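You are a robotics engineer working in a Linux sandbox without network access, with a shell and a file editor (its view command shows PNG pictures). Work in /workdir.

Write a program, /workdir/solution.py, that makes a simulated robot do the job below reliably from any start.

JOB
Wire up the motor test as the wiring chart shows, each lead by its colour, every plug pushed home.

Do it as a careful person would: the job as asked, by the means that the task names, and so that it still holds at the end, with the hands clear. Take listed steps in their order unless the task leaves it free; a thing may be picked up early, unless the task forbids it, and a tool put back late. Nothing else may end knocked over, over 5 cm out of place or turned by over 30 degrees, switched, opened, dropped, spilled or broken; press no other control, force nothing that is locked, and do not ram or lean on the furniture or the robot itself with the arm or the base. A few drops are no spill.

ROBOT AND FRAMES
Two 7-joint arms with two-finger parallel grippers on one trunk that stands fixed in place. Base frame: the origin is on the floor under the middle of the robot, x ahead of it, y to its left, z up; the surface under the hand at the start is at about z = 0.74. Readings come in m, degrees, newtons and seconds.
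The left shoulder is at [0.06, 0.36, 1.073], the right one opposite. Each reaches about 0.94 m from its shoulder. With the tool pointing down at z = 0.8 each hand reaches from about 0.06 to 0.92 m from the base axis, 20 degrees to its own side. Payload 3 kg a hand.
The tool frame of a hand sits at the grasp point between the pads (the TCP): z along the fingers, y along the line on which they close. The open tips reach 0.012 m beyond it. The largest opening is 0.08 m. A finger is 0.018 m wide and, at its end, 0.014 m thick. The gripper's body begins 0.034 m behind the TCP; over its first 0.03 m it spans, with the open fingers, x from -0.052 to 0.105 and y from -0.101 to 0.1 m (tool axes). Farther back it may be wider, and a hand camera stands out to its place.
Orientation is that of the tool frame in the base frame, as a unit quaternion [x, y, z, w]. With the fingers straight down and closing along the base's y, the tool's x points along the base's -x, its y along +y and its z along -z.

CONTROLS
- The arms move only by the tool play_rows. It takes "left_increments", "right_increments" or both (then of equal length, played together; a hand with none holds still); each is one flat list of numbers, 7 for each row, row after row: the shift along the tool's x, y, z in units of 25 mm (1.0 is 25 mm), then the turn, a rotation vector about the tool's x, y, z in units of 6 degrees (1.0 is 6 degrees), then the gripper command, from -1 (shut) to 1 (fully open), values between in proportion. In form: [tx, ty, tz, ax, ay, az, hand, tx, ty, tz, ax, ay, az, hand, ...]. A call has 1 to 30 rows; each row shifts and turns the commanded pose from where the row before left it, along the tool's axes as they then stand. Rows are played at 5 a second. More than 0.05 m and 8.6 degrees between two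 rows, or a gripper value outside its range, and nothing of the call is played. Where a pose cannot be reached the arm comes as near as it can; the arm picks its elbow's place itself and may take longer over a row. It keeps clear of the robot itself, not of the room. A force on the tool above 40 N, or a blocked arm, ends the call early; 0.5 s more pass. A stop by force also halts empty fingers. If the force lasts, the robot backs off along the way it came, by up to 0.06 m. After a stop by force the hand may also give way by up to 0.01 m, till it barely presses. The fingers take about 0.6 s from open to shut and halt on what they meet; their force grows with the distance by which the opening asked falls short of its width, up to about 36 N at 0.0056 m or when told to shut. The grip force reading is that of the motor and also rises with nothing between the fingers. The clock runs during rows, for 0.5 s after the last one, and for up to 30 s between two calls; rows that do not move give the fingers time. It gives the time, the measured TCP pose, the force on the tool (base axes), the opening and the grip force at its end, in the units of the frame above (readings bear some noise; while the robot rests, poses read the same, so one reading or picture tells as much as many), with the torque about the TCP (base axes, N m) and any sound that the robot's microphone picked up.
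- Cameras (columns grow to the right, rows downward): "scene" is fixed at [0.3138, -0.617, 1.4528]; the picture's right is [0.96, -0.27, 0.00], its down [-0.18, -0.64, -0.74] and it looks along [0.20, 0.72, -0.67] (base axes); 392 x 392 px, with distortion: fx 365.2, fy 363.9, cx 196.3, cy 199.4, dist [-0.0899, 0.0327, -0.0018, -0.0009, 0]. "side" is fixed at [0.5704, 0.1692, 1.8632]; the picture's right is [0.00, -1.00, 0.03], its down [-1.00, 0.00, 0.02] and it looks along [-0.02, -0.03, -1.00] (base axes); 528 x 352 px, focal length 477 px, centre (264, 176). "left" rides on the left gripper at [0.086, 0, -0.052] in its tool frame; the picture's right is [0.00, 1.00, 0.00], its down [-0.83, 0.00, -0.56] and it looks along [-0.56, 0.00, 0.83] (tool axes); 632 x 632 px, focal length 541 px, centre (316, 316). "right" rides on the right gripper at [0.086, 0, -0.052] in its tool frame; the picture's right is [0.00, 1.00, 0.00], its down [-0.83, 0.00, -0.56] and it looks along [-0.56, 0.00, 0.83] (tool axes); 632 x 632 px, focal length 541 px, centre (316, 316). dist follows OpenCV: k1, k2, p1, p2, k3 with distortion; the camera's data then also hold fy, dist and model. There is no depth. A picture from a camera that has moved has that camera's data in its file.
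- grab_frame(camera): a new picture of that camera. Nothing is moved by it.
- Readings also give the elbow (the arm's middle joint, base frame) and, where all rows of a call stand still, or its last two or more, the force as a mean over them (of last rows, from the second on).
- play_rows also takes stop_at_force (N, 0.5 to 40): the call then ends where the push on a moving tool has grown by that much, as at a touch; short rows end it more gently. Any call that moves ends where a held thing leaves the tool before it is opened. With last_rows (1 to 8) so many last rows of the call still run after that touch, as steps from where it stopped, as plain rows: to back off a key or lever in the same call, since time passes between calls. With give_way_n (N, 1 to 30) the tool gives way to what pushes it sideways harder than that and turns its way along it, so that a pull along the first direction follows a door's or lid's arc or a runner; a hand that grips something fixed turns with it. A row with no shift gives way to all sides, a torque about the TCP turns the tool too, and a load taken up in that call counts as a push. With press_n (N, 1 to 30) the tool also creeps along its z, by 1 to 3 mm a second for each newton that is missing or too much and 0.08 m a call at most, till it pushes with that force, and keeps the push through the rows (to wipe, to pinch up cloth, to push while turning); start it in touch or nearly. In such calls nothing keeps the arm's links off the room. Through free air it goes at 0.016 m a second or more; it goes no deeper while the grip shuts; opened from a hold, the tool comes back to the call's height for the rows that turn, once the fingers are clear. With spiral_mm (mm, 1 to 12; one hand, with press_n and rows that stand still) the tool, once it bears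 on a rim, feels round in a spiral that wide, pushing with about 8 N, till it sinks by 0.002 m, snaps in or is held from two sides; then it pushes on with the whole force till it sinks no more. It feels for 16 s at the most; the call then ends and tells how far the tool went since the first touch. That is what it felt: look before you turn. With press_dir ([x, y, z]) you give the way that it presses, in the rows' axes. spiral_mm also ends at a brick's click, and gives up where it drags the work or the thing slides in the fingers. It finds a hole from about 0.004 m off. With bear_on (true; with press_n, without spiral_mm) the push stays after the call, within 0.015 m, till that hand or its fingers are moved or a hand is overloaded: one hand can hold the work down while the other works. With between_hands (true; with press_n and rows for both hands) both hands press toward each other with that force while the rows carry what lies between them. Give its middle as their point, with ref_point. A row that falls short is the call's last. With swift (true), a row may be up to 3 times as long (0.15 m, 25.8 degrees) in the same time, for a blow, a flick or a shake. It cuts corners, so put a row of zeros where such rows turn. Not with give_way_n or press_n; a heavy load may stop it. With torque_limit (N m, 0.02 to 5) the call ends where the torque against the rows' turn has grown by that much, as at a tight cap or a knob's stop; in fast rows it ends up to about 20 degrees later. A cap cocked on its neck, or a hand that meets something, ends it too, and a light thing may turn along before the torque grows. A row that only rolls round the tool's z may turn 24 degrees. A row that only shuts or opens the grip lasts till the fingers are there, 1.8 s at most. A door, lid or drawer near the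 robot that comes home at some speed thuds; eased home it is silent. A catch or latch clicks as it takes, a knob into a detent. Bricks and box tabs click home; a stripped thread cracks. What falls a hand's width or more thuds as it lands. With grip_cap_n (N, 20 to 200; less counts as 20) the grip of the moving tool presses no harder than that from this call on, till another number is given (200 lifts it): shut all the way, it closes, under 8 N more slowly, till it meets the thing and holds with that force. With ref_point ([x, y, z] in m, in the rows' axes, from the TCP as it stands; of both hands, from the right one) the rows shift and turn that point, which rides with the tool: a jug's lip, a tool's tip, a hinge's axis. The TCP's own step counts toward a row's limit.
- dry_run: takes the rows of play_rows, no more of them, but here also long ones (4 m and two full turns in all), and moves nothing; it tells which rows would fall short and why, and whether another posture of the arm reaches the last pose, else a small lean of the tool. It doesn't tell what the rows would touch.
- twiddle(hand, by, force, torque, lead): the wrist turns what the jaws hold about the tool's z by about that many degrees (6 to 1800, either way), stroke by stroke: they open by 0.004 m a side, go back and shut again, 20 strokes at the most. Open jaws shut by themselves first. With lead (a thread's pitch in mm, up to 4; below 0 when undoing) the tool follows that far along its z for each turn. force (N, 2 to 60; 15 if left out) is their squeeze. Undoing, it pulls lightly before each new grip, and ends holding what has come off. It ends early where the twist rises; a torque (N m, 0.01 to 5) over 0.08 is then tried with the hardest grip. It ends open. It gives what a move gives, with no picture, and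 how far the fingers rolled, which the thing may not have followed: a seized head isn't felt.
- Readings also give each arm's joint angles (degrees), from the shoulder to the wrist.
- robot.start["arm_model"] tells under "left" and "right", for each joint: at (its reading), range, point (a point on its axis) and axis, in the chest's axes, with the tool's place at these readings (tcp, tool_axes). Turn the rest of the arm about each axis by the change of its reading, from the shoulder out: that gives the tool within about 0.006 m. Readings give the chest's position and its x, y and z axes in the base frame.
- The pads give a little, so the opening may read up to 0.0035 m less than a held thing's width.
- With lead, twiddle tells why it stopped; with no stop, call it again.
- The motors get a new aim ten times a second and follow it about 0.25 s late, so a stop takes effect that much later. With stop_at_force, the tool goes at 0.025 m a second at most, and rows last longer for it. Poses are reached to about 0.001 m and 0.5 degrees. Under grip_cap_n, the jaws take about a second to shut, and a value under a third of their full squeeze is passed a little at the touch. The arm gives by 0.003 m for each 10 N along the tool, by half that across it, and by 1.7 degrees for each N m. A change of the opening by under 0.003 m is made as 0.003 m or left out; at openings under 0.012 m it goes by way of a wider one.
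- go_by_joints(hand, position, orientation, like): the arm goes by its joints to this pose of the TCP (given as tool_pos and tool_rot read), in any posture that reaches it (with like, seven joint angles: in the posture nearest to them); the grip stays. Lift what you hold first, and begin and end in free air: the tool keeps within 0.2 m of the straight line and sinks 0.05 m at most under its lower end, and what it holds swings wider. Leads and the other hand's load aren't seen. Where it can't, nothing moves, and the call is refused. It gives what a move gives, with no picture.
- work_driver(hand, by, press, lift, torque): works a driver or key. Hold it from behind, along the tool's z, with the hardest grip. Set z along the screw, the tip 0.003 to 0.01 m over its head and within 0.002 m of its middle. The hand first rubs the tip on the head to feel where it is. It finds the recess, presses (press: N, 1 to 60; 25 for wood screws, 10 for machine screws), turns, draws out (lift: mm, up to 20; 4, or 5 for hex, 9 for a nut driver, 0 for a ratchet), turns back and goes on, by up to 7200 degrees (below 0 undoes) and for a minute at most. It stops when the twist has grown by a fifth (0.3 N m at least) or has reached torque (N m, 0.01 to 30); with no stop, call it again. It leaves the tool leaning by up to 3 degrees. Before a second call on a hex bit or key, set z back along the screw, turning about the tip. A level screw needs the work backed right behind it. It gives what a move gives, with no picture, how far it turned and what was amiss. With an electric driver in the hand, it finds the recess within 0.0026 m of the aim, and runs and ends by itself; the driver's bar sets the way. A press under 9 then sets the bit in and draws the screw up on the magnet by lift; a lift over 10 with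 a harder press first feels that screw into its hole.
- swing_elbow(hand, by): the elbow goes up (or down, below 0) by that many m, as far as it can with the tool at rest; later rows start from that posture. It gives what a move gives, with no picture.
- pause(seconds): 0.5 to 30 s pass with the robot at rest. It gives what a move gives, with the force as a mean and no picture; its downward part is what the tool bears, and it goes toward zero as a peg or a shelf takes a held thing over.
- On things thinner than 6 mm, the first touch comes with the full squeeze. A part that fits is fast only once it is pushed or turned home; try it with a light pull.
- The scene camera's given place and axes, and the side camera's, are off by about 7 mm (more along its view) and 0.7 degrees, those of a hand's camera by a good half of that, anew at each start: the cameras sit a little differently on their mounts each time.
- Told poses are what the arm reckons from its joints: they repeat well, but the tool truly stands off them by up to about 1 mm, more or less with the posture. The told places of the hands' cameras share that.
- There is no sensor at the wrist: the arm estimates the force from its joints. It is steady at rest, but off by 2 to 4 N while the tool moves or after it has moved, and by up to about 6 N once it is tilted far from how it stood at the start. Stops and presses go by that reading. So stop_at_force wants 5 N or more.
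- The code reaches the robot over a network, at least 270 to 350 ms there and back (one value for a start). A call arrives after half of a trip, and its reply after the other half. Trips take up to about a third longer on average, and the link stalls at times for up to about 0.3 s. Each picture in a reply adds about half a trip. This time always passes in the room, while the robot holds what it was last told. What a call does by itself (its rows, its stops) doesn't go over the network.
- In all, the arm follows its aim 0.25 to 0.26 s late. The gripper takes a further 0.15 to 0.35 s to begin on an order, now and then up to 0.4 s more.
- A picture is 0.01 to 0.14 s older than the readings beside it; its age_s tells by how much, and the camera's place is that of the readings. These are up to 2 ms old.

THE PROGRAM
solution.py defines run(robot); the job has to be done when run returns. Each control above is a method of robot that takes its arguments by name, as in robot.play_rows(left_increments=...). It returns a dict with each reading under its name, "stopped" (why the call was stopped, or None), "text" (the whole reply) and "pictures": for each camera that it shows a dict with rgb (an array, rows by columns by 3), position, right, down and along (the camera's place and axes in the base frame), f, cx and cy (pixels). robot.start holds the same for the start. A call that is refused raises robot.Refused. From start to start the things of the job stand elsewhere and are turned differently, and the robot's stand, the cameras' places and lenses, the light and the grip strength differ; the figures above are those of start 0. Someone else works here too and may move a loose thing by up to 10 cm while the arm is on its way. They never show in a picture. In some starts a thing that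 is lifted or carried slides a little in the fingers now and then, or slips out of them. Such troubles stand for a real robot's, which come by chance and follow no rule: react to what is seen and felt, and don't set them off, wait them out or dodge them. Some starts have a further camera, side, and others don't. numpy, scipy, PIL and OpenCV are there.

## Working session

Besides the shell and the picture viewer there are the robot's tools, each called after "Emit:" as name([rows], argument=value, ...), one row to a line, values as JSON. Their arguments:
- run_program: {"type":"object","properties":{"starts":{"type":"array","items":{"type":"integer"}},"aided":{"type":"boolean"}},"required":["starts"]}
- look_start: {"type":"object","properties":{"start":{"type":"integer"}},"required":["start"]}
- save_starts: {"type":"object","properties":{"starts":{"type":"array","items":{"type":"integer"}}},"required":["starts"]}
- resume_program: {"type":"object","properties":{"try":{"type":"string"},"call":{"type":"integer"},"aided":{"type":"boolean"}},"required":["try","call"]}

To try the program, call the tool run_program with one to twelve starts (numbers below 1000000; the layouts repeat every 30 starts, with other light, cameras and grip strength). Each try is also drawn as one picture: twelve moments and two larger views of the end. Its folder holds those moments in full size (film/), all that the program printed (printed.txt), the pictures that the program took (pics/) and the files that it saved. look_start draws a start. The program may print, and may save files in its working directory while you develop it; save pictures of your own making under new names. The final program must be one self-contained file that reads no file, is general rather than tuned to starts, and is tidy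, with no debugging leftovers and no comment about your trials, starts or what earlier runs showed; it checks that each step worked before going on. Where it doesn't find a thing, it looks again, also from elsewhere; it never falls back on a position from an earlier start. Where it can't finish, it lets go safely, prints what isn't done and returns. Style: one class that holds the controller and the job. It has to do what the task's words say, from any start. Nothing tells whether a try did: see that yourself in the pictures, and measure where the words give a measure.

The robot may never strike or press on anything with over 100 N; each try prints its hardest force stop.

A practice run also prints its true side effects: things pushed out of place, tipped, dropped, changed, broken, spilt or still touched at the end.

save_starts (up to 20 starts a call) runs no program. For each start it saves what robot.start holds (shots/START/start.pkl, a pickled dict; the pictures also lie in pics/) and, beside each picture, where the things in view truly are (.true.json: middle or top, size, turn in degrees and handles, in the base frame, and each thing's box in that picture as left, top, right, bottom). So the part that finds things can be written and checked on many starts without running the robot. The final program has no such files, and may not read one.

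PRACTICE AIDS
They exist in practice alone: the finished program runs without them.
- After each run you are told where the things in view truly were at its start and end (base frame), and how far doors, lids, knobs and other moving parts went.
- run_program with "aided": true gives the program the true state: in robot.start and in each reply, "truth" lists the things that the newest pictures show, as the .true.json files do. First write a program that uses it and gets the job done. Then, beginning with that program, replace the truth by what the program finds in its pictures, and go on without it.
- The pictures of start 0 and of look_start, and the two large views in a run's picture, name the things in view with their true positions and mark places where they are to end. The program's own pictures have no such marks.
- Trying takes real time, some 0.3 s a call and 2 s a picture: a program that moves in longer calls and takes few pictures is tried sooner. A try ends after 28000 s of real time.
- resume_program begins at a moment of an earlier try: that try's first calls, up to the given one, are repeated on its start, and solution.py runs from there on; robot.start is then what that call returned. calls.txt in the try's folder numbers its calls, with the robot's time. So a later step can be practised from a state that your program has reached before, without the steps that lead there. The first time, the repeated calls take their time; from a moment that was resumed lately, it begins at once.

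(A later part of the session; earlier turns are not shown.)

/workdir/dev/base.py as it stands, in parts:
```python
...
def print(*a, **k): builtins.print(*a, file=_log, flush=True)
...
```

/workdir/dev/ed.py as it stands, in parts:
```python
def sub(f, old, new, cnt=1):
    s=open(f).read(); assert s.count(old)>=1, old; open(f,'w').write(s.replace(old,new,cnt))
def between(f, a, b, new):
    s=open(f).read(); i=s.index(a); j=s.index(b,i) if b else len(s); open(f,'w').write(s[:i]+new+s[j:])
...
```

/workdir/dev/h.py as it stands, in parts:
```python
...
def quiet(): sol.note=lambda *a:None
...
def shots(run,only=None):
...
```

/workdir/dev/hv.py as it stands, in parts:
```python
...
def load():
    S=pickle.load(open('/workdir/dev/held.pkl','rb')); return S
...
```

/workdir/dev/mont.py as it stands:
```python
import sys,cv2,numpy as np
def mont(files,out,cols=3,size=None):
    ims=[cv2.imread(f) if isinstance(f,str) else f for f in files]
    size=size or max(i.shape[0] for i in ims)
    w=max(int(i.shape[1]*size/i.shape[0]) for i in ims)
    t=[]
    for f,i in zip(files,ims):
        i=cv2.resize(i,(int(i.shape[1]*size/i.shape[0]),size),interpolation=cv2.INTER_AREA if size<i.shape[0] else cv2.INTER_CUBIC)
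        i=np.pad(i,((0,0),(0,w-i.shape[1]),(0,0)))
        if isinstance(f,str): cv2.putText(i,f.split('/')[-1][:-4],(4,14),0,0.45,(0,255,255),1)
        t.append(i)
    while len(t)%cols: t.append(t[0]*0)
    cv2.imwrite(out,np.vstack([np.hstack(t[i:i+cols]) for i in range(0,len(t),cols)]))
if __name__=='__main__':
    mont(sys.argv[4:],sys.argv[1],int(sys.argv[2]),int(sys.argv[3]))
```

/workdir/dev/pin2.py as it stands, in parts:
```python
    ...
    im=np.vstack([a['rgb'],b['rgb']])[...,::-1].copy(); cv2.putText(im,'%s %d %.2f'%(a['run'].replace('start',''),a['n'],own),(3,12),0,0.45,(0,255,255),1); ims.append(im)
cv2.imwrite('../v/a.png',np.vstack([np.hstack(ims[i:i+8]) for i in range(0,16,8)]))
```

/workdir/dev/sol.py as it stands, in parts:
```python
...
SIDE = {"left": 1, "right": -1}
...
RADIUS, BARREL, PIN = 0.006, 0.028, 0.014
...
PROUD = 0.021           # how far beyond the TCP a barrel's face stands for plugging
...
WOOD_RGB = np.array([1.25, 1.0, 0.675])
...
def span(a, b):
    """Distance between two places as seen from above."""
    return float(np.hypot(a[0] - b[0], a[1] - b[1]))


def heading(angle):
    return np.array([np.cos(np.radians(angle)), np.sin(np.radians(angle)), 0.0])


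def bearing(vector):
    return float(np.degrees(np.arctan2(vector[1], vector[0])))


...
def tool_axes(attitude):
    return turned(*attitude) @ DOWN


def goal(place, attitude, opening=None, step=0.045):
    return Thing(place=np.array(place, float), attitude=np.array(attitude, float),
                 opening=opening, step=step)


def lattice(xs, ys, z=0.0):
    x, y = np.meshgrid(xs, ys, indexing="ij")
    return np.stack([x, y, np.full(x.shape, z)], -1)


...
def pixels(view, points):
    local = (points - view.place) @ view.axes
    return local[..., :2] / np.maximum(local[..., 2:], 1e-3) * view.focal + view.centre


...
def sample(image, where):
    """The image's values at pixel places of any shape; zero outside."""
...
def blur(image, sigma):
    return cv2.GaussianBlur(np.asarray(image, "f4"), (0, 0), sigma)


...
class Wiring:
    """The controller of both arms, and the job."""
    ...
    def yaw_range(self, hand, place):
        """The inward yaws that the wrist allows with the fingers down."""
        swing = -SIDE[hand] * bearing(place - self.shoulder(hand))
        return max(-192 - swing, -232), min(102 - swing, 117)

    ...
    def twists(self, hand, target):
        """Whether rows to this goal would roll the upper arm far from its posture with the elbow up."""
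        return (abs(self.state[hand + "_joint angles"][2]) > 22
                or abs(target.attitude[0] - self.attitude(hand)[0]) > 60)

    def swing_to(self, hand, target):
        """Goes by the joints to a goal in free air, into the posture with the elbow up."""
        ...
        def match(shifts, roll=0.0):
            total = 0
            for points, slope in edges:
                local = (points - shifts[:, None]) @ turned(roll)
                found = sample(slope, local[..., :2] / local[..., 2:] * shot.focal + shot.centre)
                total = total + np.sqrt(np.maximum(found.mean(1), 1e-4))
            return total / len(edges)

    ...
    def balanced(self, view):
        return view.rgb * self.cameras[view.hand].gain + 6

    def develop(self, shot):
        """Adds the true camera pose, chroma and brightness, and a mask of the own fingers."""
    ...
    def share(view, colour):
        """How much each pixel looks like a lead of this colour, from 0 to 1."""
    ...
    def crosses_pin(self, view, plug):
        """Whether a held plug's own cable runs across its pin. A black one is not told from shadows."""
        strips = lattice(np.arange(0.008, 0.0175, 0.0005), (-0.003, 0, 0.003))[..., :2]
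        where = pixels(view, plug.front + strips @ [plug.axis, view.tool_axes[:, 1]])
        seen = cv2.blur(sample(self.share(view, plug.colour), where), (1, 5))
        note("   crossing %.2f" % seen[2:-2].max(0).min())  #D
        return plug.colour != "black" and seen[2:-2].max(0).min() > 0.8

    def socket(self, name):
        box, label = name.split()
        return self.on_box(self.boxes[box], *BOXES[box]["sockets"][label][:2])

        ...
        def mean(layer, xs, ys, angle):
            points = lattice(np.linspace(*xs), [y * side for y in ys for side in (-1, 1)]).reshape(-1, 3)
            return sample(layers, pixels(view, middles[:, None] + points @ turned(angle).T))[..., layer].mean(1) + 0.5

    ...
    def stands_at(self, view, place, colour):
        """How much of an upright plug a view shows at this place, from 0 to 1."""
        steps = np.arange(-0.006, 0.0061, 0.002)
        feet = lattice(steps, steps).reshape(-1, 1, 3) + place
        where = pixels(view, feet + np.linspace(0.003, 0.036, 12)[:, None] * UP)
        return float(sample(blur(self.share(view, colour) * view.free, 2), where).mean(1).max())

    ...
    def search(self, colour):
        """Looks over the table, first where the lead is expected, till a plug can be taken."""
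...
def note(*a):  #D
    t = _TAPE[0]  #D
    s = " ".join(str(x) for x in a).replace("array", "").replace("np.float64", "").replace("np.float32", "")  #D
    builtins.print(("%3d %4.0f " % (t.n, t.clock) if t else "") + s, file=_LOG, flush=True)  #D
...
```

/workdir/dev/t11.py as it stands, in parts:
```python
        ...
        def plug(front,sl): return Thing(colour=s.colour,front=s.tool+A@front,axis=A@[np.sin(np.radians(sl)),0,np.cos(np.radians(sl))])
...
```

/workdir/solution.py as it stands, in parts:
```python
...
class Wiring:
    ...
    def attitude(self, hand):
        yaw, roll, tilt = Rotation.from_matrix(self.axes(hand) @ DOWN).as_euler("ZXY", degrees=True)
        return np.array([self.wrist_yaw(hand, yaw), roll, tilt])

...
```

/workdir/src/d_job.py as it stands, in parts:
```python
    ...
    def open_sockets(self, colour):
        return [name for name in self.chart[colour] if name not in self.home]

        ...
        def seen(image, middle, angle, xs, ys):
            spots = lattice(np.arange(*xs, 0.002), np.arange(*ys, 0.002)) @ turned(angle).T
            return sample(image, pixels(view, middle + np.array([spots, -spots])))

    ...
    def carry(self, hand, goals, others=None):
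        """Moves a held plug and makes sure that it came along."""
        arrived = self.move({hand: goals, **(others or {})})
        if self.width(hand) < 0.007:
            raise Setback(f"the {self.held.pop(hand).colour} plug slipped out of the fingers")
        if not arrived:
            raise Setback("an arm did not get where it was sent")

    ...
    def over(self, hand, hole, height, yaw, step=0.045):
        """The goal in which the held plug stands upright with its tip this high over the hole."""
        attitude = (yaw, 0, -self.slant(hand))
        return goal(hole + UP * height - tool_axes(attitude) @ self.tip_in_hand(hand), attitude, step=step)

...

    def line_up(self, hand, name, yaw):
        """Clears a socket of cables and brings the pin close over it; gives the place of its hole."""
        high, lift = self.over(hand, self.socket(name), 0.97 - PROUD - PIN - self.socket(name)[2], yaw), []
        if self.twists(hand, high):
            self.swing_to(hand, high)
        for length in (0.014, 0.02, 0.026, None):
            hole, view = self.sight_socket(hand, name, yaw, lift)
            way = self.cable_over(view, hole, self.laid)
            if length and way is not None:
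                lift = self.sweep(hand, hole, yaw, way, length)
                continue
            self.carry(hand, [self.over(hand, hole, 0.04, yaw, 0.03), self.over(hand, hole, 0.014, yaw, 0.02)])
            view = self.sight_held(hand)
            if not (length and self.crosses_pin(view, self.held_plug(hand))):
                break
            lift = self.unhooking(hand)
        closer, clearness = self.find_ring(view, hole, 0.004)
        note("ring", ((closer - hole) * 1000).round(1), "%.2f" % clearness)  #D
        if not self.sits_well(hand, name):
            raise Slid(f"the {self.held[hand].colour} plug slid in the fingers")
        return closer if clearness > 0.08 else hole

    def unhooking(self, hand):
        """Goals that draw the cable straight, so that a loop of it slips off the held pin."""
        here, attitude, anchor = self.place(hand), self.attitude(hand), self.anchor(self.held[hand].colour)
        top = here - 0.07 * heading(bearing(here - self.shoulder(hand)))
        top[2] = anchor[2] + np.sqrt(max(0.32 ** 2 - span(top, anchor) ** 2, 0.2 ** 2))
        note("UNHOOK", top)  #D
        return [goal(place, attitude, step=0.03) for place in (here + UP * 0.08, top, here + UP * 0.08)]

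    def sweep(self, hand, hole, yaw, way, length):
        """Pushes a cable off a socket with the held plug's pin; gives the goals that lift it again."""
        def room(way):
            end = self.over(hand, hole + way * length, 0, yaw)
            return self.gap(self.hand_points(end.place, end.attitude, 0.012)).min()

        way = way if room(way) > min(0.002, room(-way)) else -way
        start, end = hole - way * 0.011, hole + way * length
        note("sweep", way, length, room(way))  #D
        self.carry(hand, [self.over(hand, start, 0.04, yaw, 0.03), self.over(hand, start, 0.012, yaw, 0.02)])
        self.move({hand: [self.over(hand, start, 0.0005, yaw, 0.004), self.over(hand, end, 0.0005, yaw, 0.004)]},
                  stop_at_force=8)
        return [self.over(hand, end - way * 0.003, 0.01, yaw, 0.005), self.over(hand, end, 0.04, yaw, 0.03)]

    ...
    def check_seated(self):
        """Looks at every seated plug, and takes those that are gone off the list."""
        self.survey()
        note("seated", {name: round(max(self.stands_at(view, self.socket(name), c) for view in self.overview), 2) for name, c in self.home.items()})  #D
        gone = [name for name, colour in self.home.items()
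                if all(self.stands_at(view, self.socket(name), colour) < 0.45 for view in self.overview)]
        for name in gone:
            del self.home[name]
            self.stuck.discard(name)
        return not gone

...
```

View /workdir/v/a.png

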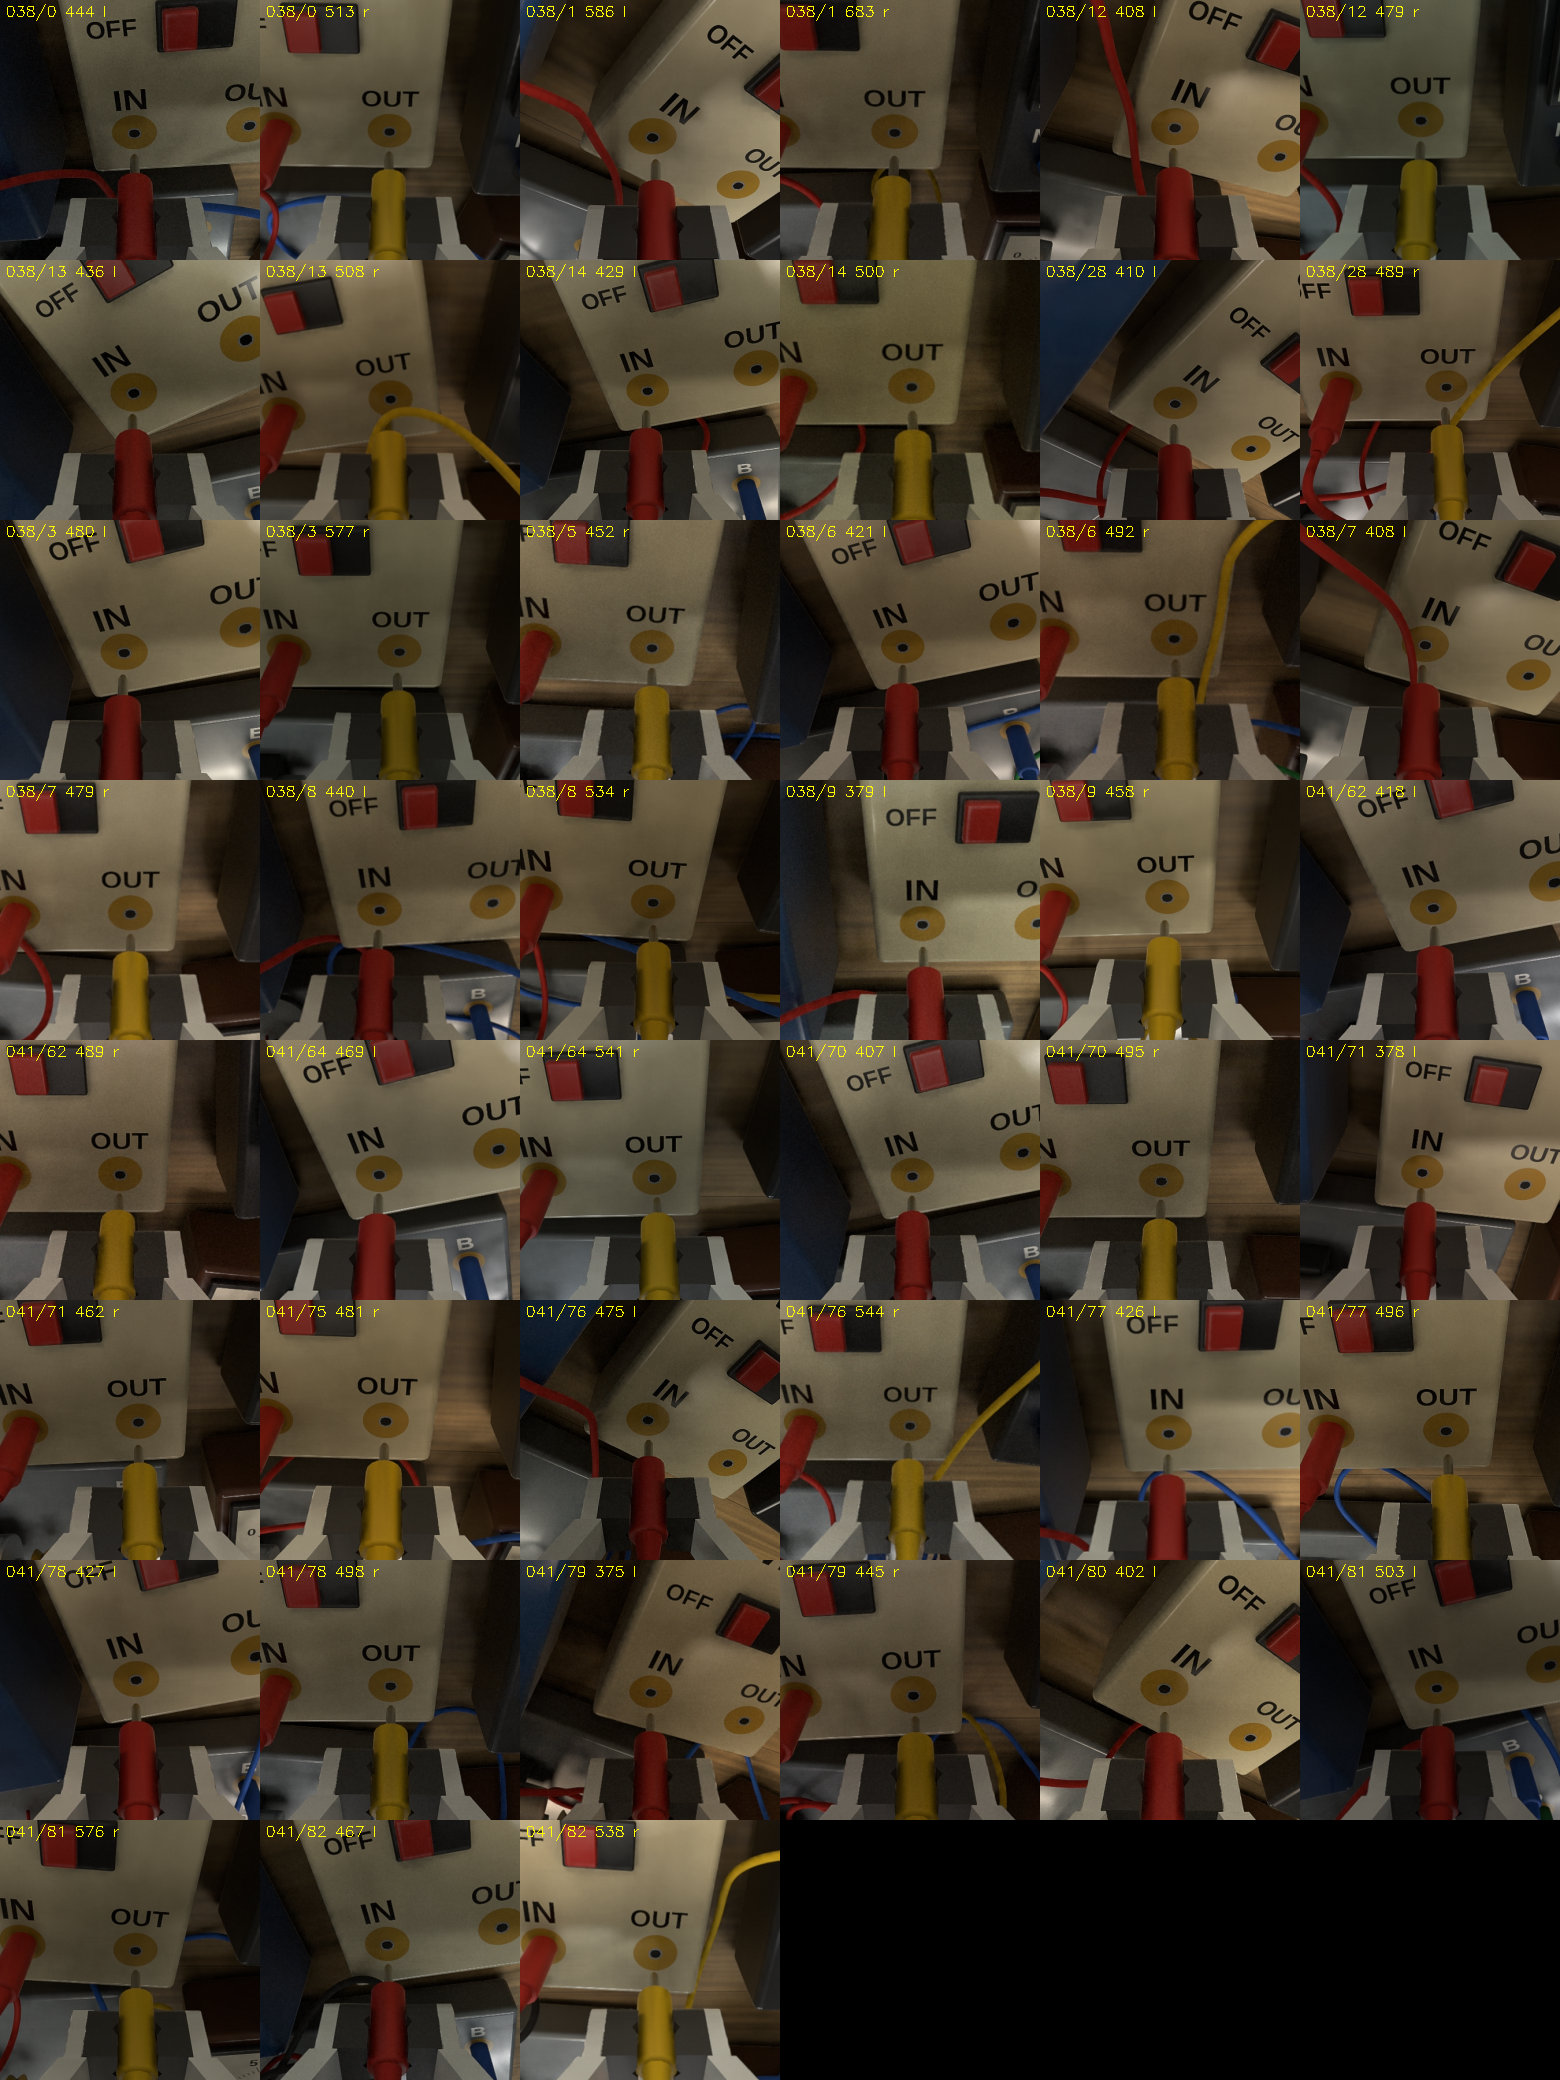

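View /workdir/v/b.png

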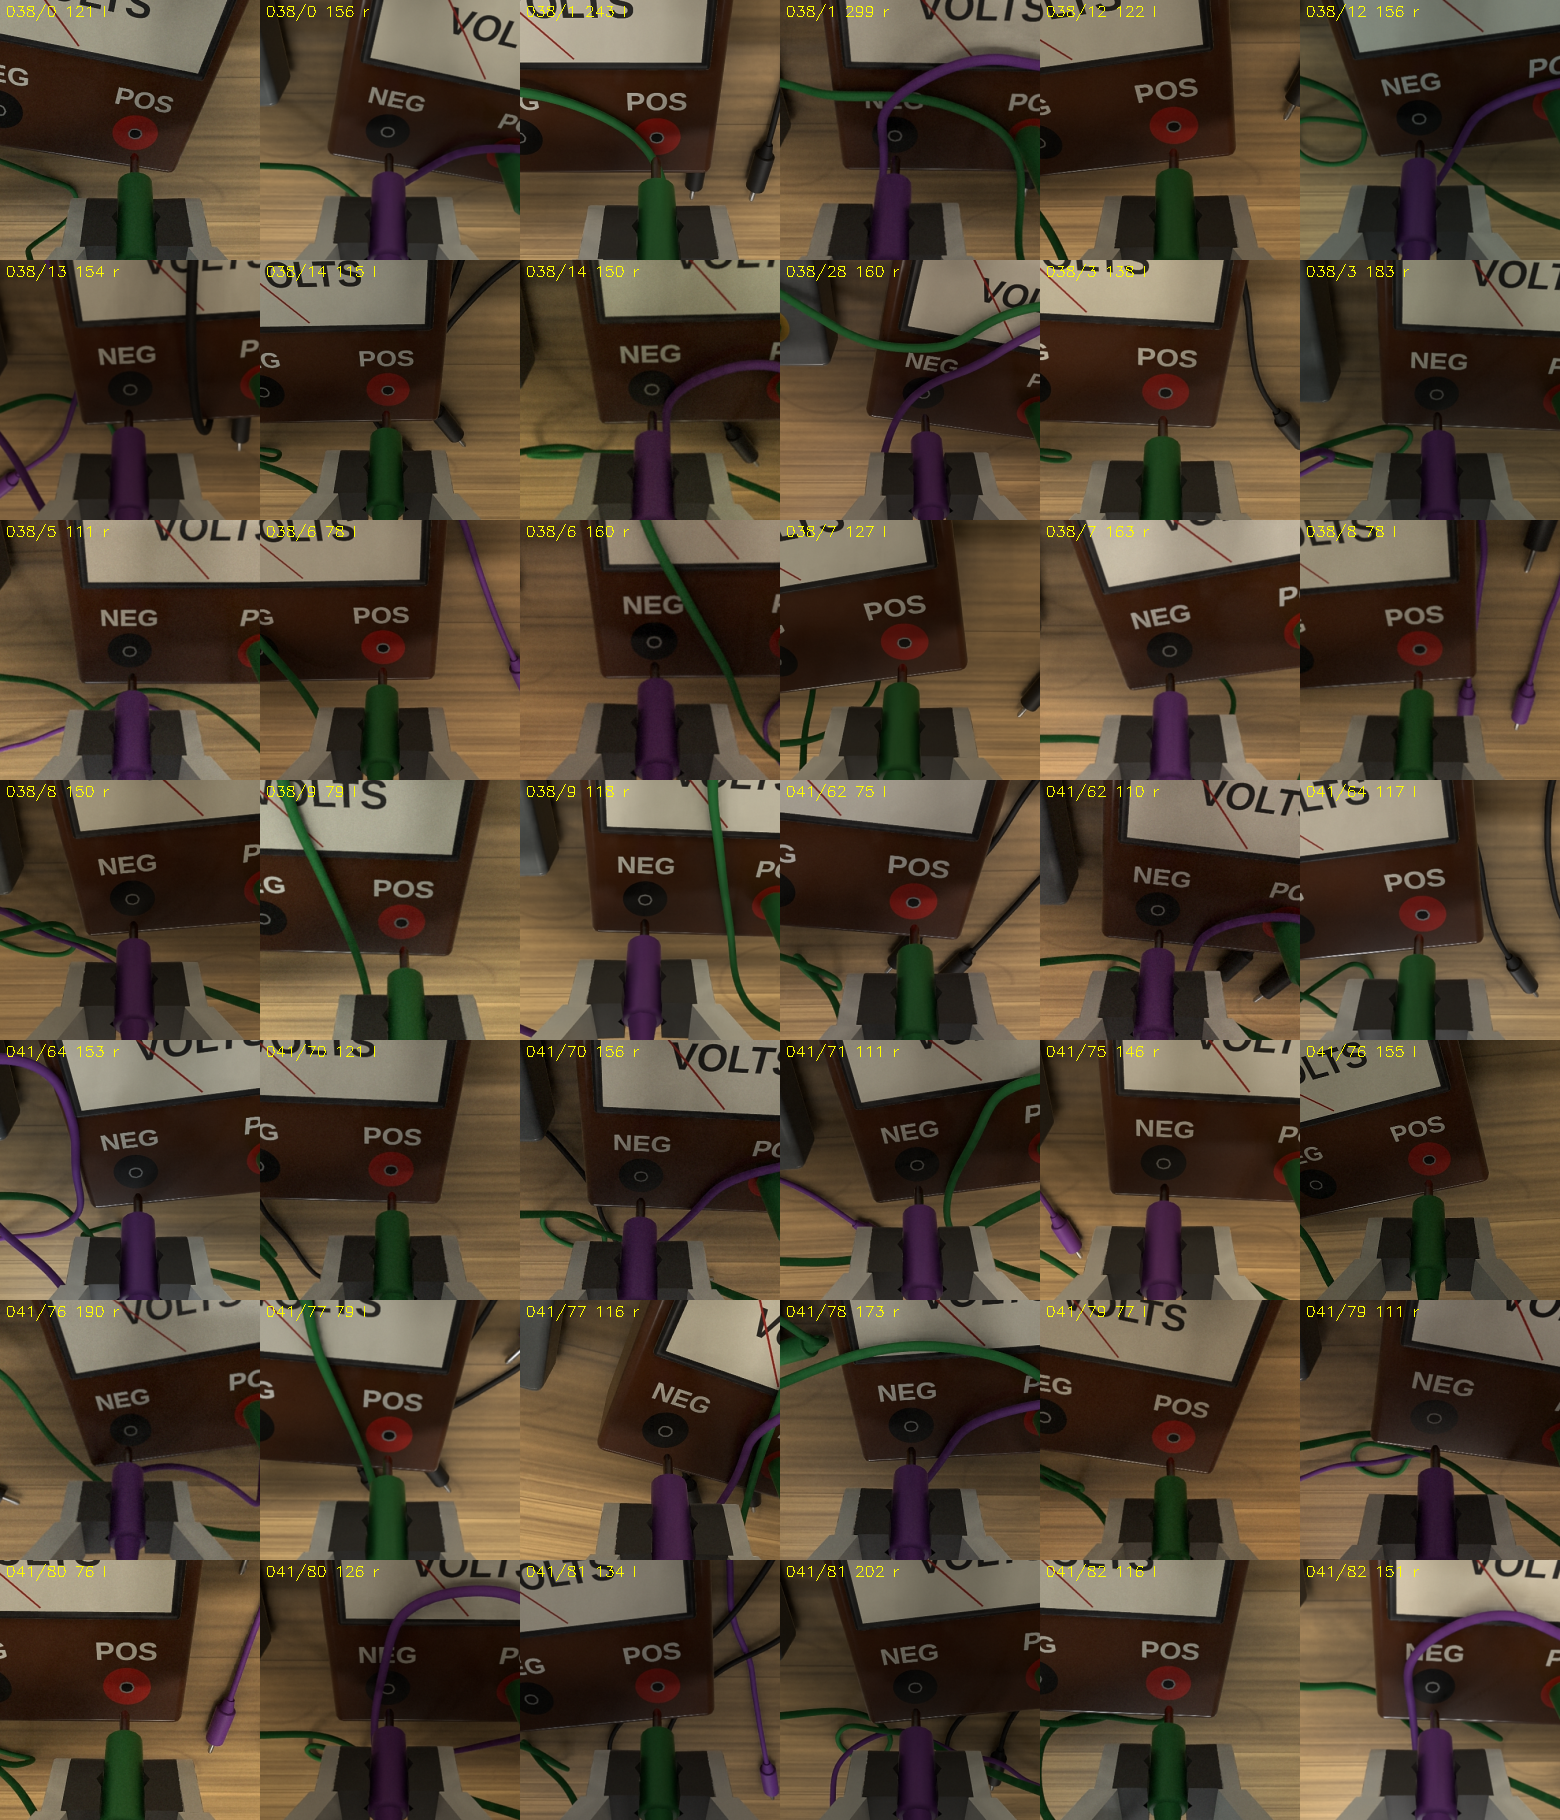

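```bash
cd /workdir/dev && cat > pin4.py <<'E'
from h import *
import re,glob
quiet()
out=[]
for path in sorted(glob.glob('/workdir/runs/03[3-8]_start*')+glob.glob('/workdir/runs/041_start*')):
    run=os.path.basename(path)
    L=open(path+'/log.txt').read().split('\n')
    cams={}
    for l in L:
        m=re.search(r'calibrate (\w+) \[(.*?)\] ([\d.]+) \[(.*?)\] \[(.*?)\]',l)
        if m:
            x=np.array(m[2].split(),float); table=np.array(m[5].split(),float); gain=WOOD_RGB/table; gain/=gain.mean()
            cams[m[1]]=Thing(shift=x[:3]/1000,roll=x[3],gain=gain.astype('f4'),level=float(table@gain+18),quality=float(m[3]))
    if len(cams)<2: continue
    items=[];col=None;held=None
    for l in L:
        m=re.search(r'===== (\w+)',l)
        if m: col=m[1]
        m=re.match(r'\s*(\d+)\s+\d+ held .*front \[(.*?)\] slant ([-\d.]+)',l)
        if m: held=(int(m[1]),np.array(m[2].split(),float)/1000,float(m[3]))
        m=re.match(r'\s*(\d+)\s+\d+ peck',l)
        if m and held: items.append((col,)+held); held=None
    S={s.n:s for s in shots(run,[i[1] for i in items])}
    w=Wiring.__new__(Wiring); w.cameras=cams
    for col,n,front,slant in items:
        if n not in S or col=='black': continue
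        v=w.develop(S[n]); axis=np.array([np.sin(np.radians(slant)),0,np.cos(np.radians(slant))])
        P=front+np.arange(-0.006,0.03,0.00025)[::-1,None,None]*axis+np.arange(-0.018,0.018,0.00025)[None,:,None]*np.array([0,1,0])
        wh=pixels(v,P@v.tool_axes.T+v.tool)
        strips=lattice(np.arange(0.008,0.0205,0.0005),np.arange(-0.0045,0.0046,0.0015))[...,:2]
        w2=pixels(v,v.tool+v.tool_axes@front+strips@[v.tool_axes@axis,v.tool_axes[:,1]])
        out.append(dict(run=run,n=n,col=col,rgb=np.clip(sample(w.balanced(v).astype('f4'),wh)*1.5,0,255).astype('u1'),s=sample(w.share(v,col),w2)))
pickle.dump(out,open('/tmp/pins4.pkl','wb')); print(len(out))
E
time python3 pin4.py
```

```text
391
real	0m45.997s
user	0m29.014s
sys	0m2.073s
```

```bash
cd /workdir/dev && cat > pin5.py <<'E'
from h import *
D=pickle.load(open('/tmp/pins4.pkl','rb'))
def sc(d):
    s=cv2.blur(d['s'][:19].astype('f4'),(1,5))[2:-2].max(0)[[1,3,5]]
    return min(s[1],max(s[0],s[2])), s
D.sort(key=lambda d:-sc(d)[0]); ims=[]
for d in D[:40]:
    im=cv2.resize(d['rgb'][...,::-1].copy(),(170,170)); a,s=sc(d)
    cv2.putText(im,'%s %d'%(d['run'].replace('_start','/'),d['n']),(2,12),0,0.4,(255,255,255),1); cv2.putText(im,'%.2f  %.1f %.1f %.1f'%(a,*s),(2,164),0,0.4,(255,255,255),1); ims.append(im)
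cv2.imwrite('../v/a.png',np.vstack([np.hstack(ims[i:i+8]) for i in range(0,40,8)]))
E
python3 pin5.py
```

```text
(no output)
```

View /workdir/v/a.png

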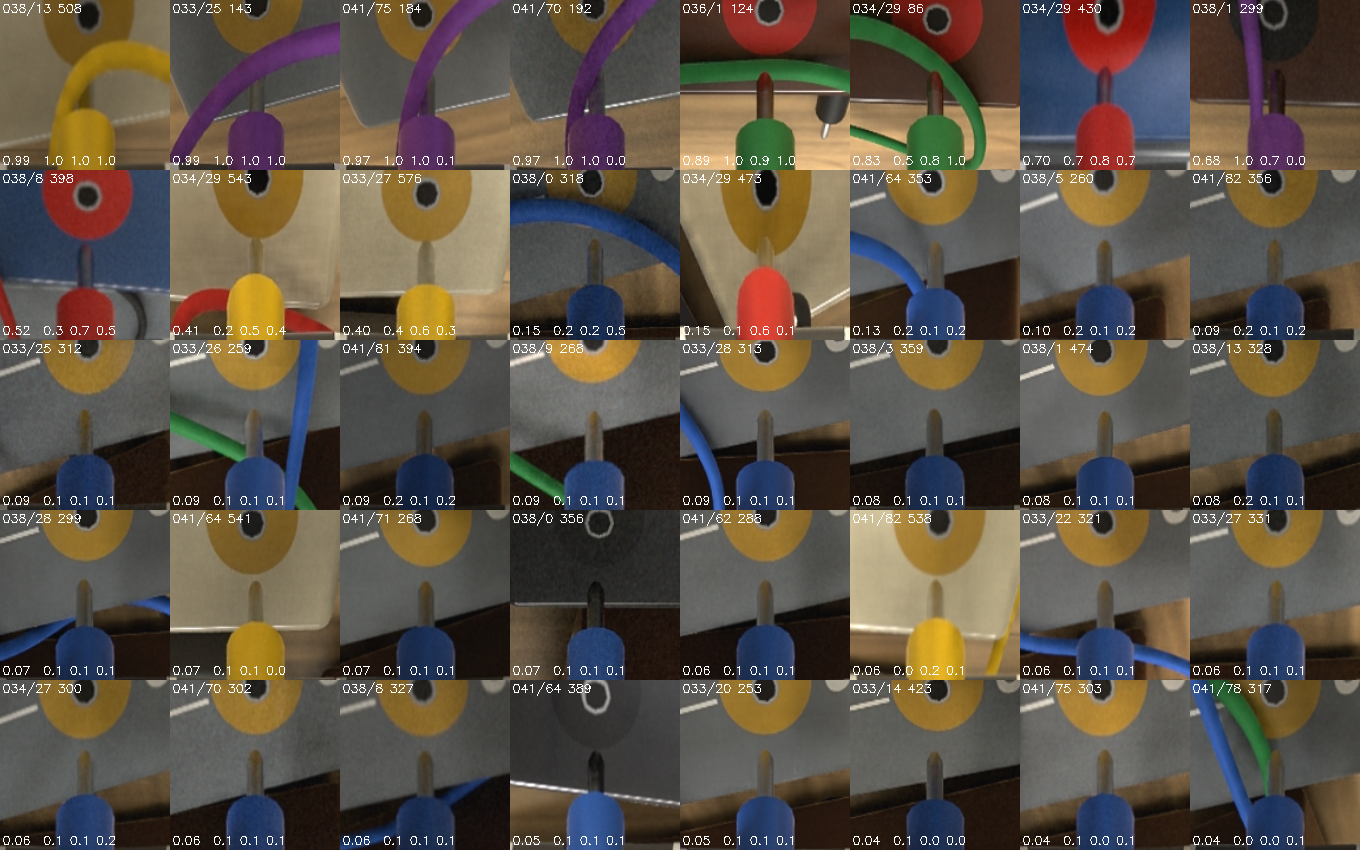

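```bash
cd /workdir/runs && grep -H " seated" 0[34]*_start*/log.txt | python3 -c "
import sys,re,ast,collections
v=[]
for l in sys.stdin:
    d=ast.literal_eval(l[l.index('{'):])
    v+=[(x,l.split('/')[0],l.split(':')[1].split()[0],k) for k,x in d.items()]
v.sort(); print(len(v)); [print(x) for x in v[:22]]
"; cat /workdir/dev/ed.py
```

```text
548
(0.0, '036_start12', '520', 'stand C')
(0.0, '036_start6', '608', 'voltmeter POS')
(0.01, '036_start6', '608', 'voltmeter NEG')
(0.47, '041_start78', '521', 'stand D')
(0.6, '041_start78', '145', 'stand D')
(0.88, '036_start4', '582', 'supply POS')
(0.89, '034_start29', '566', 'supply POS')
(0.9, '041_start71', '485', 'voltmeter POS')
(0.91, '034_start27', '571', 'supply POS')
(0.91, '038_start6', '515', 'voltmeter POS')
(0.91, '041_start64', '564', 'supply POS')
(0.91, '041_start77', '198', 'voltmeter POS')
(0.91, '041_start77', '519', 'voltmeter POS')
(0.92, '033_start24', '459', 'supply POS')
(0.92, '033_start25', '557', 'voltmeter POS')
(0.92, '033_start26', '472', 'supply POS')
(0.92, '033_start28', '537', 'supply POS')
(0.92, '033_start29', '873', 'supply NEG')
(0.92, '034_start29', '566', 'voltmeter POS')
(0.92, '038_start0', '537', 'voltmeter POS')
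(0.92, '038_start14', '227', 'stand D')
(0.92, '038_start28', '512', 'supply POS')
def sub(f, old, new, cnt=1):
    s=open(f).read(); assert s.count(old)>=1, old; open(f,'w').write(s.replace(old,new,cnt))
def between(f, a, b, new):
    s=open(f).read(); i=s.index(a); j=s.index(b,i) if b else len(s); open(f,'w').write(s[:i]+new+s[j:])
A='/workdir/src/a_head.py'; B='/workdir/src/b_motion.py'; D='/workdir/src/d_job.py'; C='/workdir/src/c_vision.py'; Z='/workdir/src/z_dev.py'
```

```bash
cd /workdir/dev && python3 - <<'E'
from ed import *
sub(C,'''        seen = cv2.blur(sample(self.share(view, plug.colour), where), (1, 5))
        note("   crossing %.2f" % seen[2:-2].max(0).min())  #D
        return plug.colour != "black" and seen[2:-2].max(0).min() > 0.8
''','''        left, middle, right = cv2.blur(sample(self.share(view, plug.colour), where), (1, 5))[2:-2].max(0)
        note("   crossing %.2f" % min(middle, max(left, right)))  #D
        return plug.colour != "black" and min(middle, max(left, right)) > 0.75
''')
sub(D,'''self.stands_at(view, self.socket(name), colour) < 0.45''','''self.stands_at(view, self.socket(name), colour) < 0.75''')
between(D,'    def line_up(','        for length in (0.014, 0.02','''    def over_anchor(self, hand, yaw):
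        """The goal over a held lead's other end, where the cable hangs straight down and clear of the pin."""
        anchor, shoulder = self.anchor(self.held[hand].colour), self.shoulder(hand)
        place = shoulder + np.clip(span(anchor, shoulder), 0.36, 0.7) * heading(bearing(anchor - shoulder))
        place[2] = anchor[2] + np.sqrt(max(0.3 ** 2 - span(place, anchor) ** 2, 0.24 ** 2))
        low, high = self.yaw_range(hand, place)
        return goal(place, (SIDE[hand] * np.clip(SIDE[hand] * yaw, low + 5, high - 5), 0, 0), step=0.03)

    def line_up(self, hand, name, yaw):
        """Clears a socket of cables and brings the pin close over it; gives the place of its hole.

        The hand turns round above a seated plug, as the cable from there would wind round it elsewhere.
        """
        high, lift = self.over(hand, self.socket(name), 0.97 - PROUD - PIN - self.socket(name)[2], yaw), []
        if self.twists(hand, high):
            if len(self.open_sockets(self.held[hand].colour)) == 1:
                self.swing_to(hand, self.over_anchor(hand, yaw))
            self.swing_to(hand, high)
''')
sub(D,'''            lift = self.unhooking(hand)
''','''            note("UNHOOK")  #D
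            self.carry(hand, [high])
            self.swing_to(hand, self.over_anchor(hand, yaw))
            self.swing_to(hand, high)
            lift = []
''')
between(D,'    def unhooking(','    def sweep(','')
E
sed -n '/def over_anchor/,/def sweep/p' ../src/d_job.py; grep -h "swing" ../runs/041_start78/log.txt | sed -n 8,24p | cut -c1-140
```

```text
    def over_anchor(self, hand, yaw):
        """The goal over a held lead's other end, where the cable hangs straight down and clear of the pin."""
        anchor, shoulder = self.anchor(self.held[hand].colour), self.shoulder(hand)
        place = shoulder + np.clip(span(anchor, shoulder), 0.36, 0.7) * heading(bearing(anchor - shoulder))
        place[2] = anchor[2] + np.sqrt(max(0.3 ** 2 - span(place, anchor) ** 2, 0.24 ** 2))
        low, high = self.yaw_range(hand, place)
        return goal(place, (SIDE[hand] * np.clip(SIDE[hand] * yaw, low + 5, high - 5), 0, 0), step=0.03)

    def line_up(self, hand, name, yaw):
        """Clears a socket of cables and brings the pin close over it; gives the place of its hole.

        The hand turns round above a seated plug, as the cable from there would wind round it elsewhere.
        """
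        high, lift = self.over(hand, self.socket(name), 0.97 - PROUD - PIN - self.socket(name)[2], yaw), []
        if self.twists(hand, high):
            if len(self.open_sockets(self.held[hand].colour)) == 1:
                self.swing_to(hand, self.over_anchor(hand, yaw))
            self.swing_to(hand, high)
        for length in (0.014, 0.02, 0.026, None):
            hole, view = self.sight_socket(hand, name, yaw, lift)
            way = self.cable_over(view, hole, self.laid)
            if length and way is not None:
                lift = self.sweep(hand, hole, yaw, way, length)
                continue
            self.carry(hand, [self.over(hand, hole, 0.04, yaw, 0.03), self.over(hand, hole, 0.014, yaw, 0.02)])
            view = self.sight_held(hand)
            if not (length and self.crosses_pin(view, self.held_plug(hand))):
                break
            note("UNHOOK")  #D
            self.carry(hand, [high])
            self.swing_to(hand, self.over_anchor(hand, yaw))
            self.swing_to(hand, high)
            lift = []
        closer, clearness = self.find_ring(view, hole, 0.004)
        note("ring", ((closer - hole) * 1000).round(1), "%.2f" % clearness)  #D
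        if not self.sits_well(hand, name):
            raise Slid(f"the {self.held[hand].colour} plug slid in the fingers")
        return closer if clearness > 0.08 else hole

    def sweep(self, hand, hole, yaw, way, length):
 63  154    swing right [0.3678 0.1152 0.97  ] [80.  0.  0.] [ 55  10   2 121   0  49 -23] None
 71  171    swing right [0.3681 0.113  0.9705] [-35.   0.   0.] [ 60  10  -3 122   1  48  91] None
 85  207    swing right [ 0.4759 -0.1355  0.9688] [180.   0.  -0.] [  37   -4   -8  140   -1   44 -151] None
 97  230    swing right [ 0.3782 -0.38    1.0511] [ 0.  0. 15.] [ -3 -30   0 149  -1  76  -3] None
118  275    swing right [ 0.5216 -0.0014  0.9686] [195.   0.  -0.] [  34   13    4  117   -1   50 -157] None
130  296    swing left [0.42 0.48 1.1 ] [0. 0. 0.] [-19 -31   0 145   0  66 -19] None
131  300    swing right [ 0.42 -0.48  1.1 ] [0. 0. 0.] [-18 -32   0 145   0  66 -19] None
142  316    swing right [ 0.42 -0.48  1.1 ] [0. 0. 0.] [-19 -31   0 145   0  66 -19] None
146  335    swing left [0.42 0.48 1.1 ] [-90.   0.   0.] [ -17  -31   -2  145   -1   66 -108] None
147  338    swing right [ 0.5717 -0.3265  0.97  ] [-0.  0.  0.] [  1   2   3 132   0  46   4] None
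169  386    swing right [ 0.4701 -0.081   0.9674] [180.   0.  -0.] [  29    0    6  136    0   45 -146] None
182  410    swing right [ 0.3782 -0.32    1.0511] [ 0.  0. 15.] [  6 -30   0 149   2  76   6] None
185  415    swing right [ 0.4436 -0.3536  0.97  ] [93.  0.  0.] [ 26 -22 -26 156 -14  44 -82] None
194  433    swing right [ 0.4458 -0.3202  0.9695] [-35.   0.   0.] [-16 -20  23 155  11  44  32] None
207  461    swing right [0.5407 0.1951 0.968 ] [160.   0.   0.] [  48   40    2   76   -1   65 -110] None
219  483    swing right [ 0.42 -0.48  1.1 ] [90.  0.  0.] [ -17  -31   -2  145   -1   66 -108] None
227  503    swing left [ 0.4427 -0.2584  0.9698] [35.  0.  0.] [ 77  40 -26  78  18  65  84] None
```

```bash
cd /workdir/dev && python3 - <<'E'
from ed import *
between(D,'    def over_anchor(','        for length in (0.014, 0.02','''    def swing_by_anchor(self, hand, target):
        """Goes to a goal, and takes up its yaw on the way, high over the held lead's other end.

        There the cable hangs straight down, so that it neither winds round the plug nor stays wound.
        """
        anchor, shoulder = self.anchor(self.held[hand].colour), self.shoulder(hand)
        place = shoulder + np.clip(span(anchor, shoulder), 0.36, 0.7) * heading(bearing(anchor - shoulder))
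        place[2] = anchor[2] + np.sqrt(max(0.3 ** 2 - span(place, anchor) ** 2, 0.24 ** 2))
        low, high = self.yaw_range(hand, place)
        yaw = SIDE[hand] * np.clip(SIDE[hand] * target.attitude[0], low + 5, high - 5)
        self.swing_to(hand, goal(place, (yaw, 0, 0)))
        self.swing_to(hand, target)

    def line_up(self, hand, name, yaw):
        """Clears a socket of cables and brings the pin close over it; gives the place of its hole."""
        high, lift = self.over(hand, self.socket(name), 0.97 - PROUD - PIN - self.socket(name)[2], yaw), []
        if len(self.open_sockets(self.held[hand].colour)) == 1:
            self.swing_by_anchor(hand, high)
        elif self.twists(hand, high):
            self.swing_to(hand, high)
''')
sub(D,'''            self.swing_to(hand, self.over_anchor(hand, yaw))
            self.swing_to(hand, high)
''','''            self.swing_by_anchor(hand, high)
''')
E
cd /workdir && cat build.py && python3 build.py dev && python3 -c "import ast;ast.parse(open('solution.py').read())" && cp -r src src_042
```

```text
import sys,glob,re
mode=sys.argv[1] if len(sys.argv)>1 else 'dev'
src=''.join(open(f).read() for f in sorted(glob.glob('/workdir/src/*.py')))
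if mode=='final':
    src=''.join(l for l in src.splitlines(True) if not l.rstrip().endswith('#D')).rstrip()+'\n\n\ndef run(robot):\n    Wiring(robot).work()\n'
else:
    rep='%r, %d'%('/workdir/runs/'+sys.argv[2],int(sys.argv[3])) if len(sys.argv)>3 else 'None'
    src+='\ndef run(robot):\n    try: Wiring(Tape(robot, %s)).%s()\n    except Exception:\n        import traceback; note(traceback.format_exc()); raise\n'%(rep,'survey' if mode=='survey' else 'work')
open('/workdir/dev/sol.py','w').write(src)
if mode!='lib': open('/workdir/solution.py','w').write(src)
compile(src,'s','exec'); print(len(src.splitlines()),'lines')
1842 lines
```

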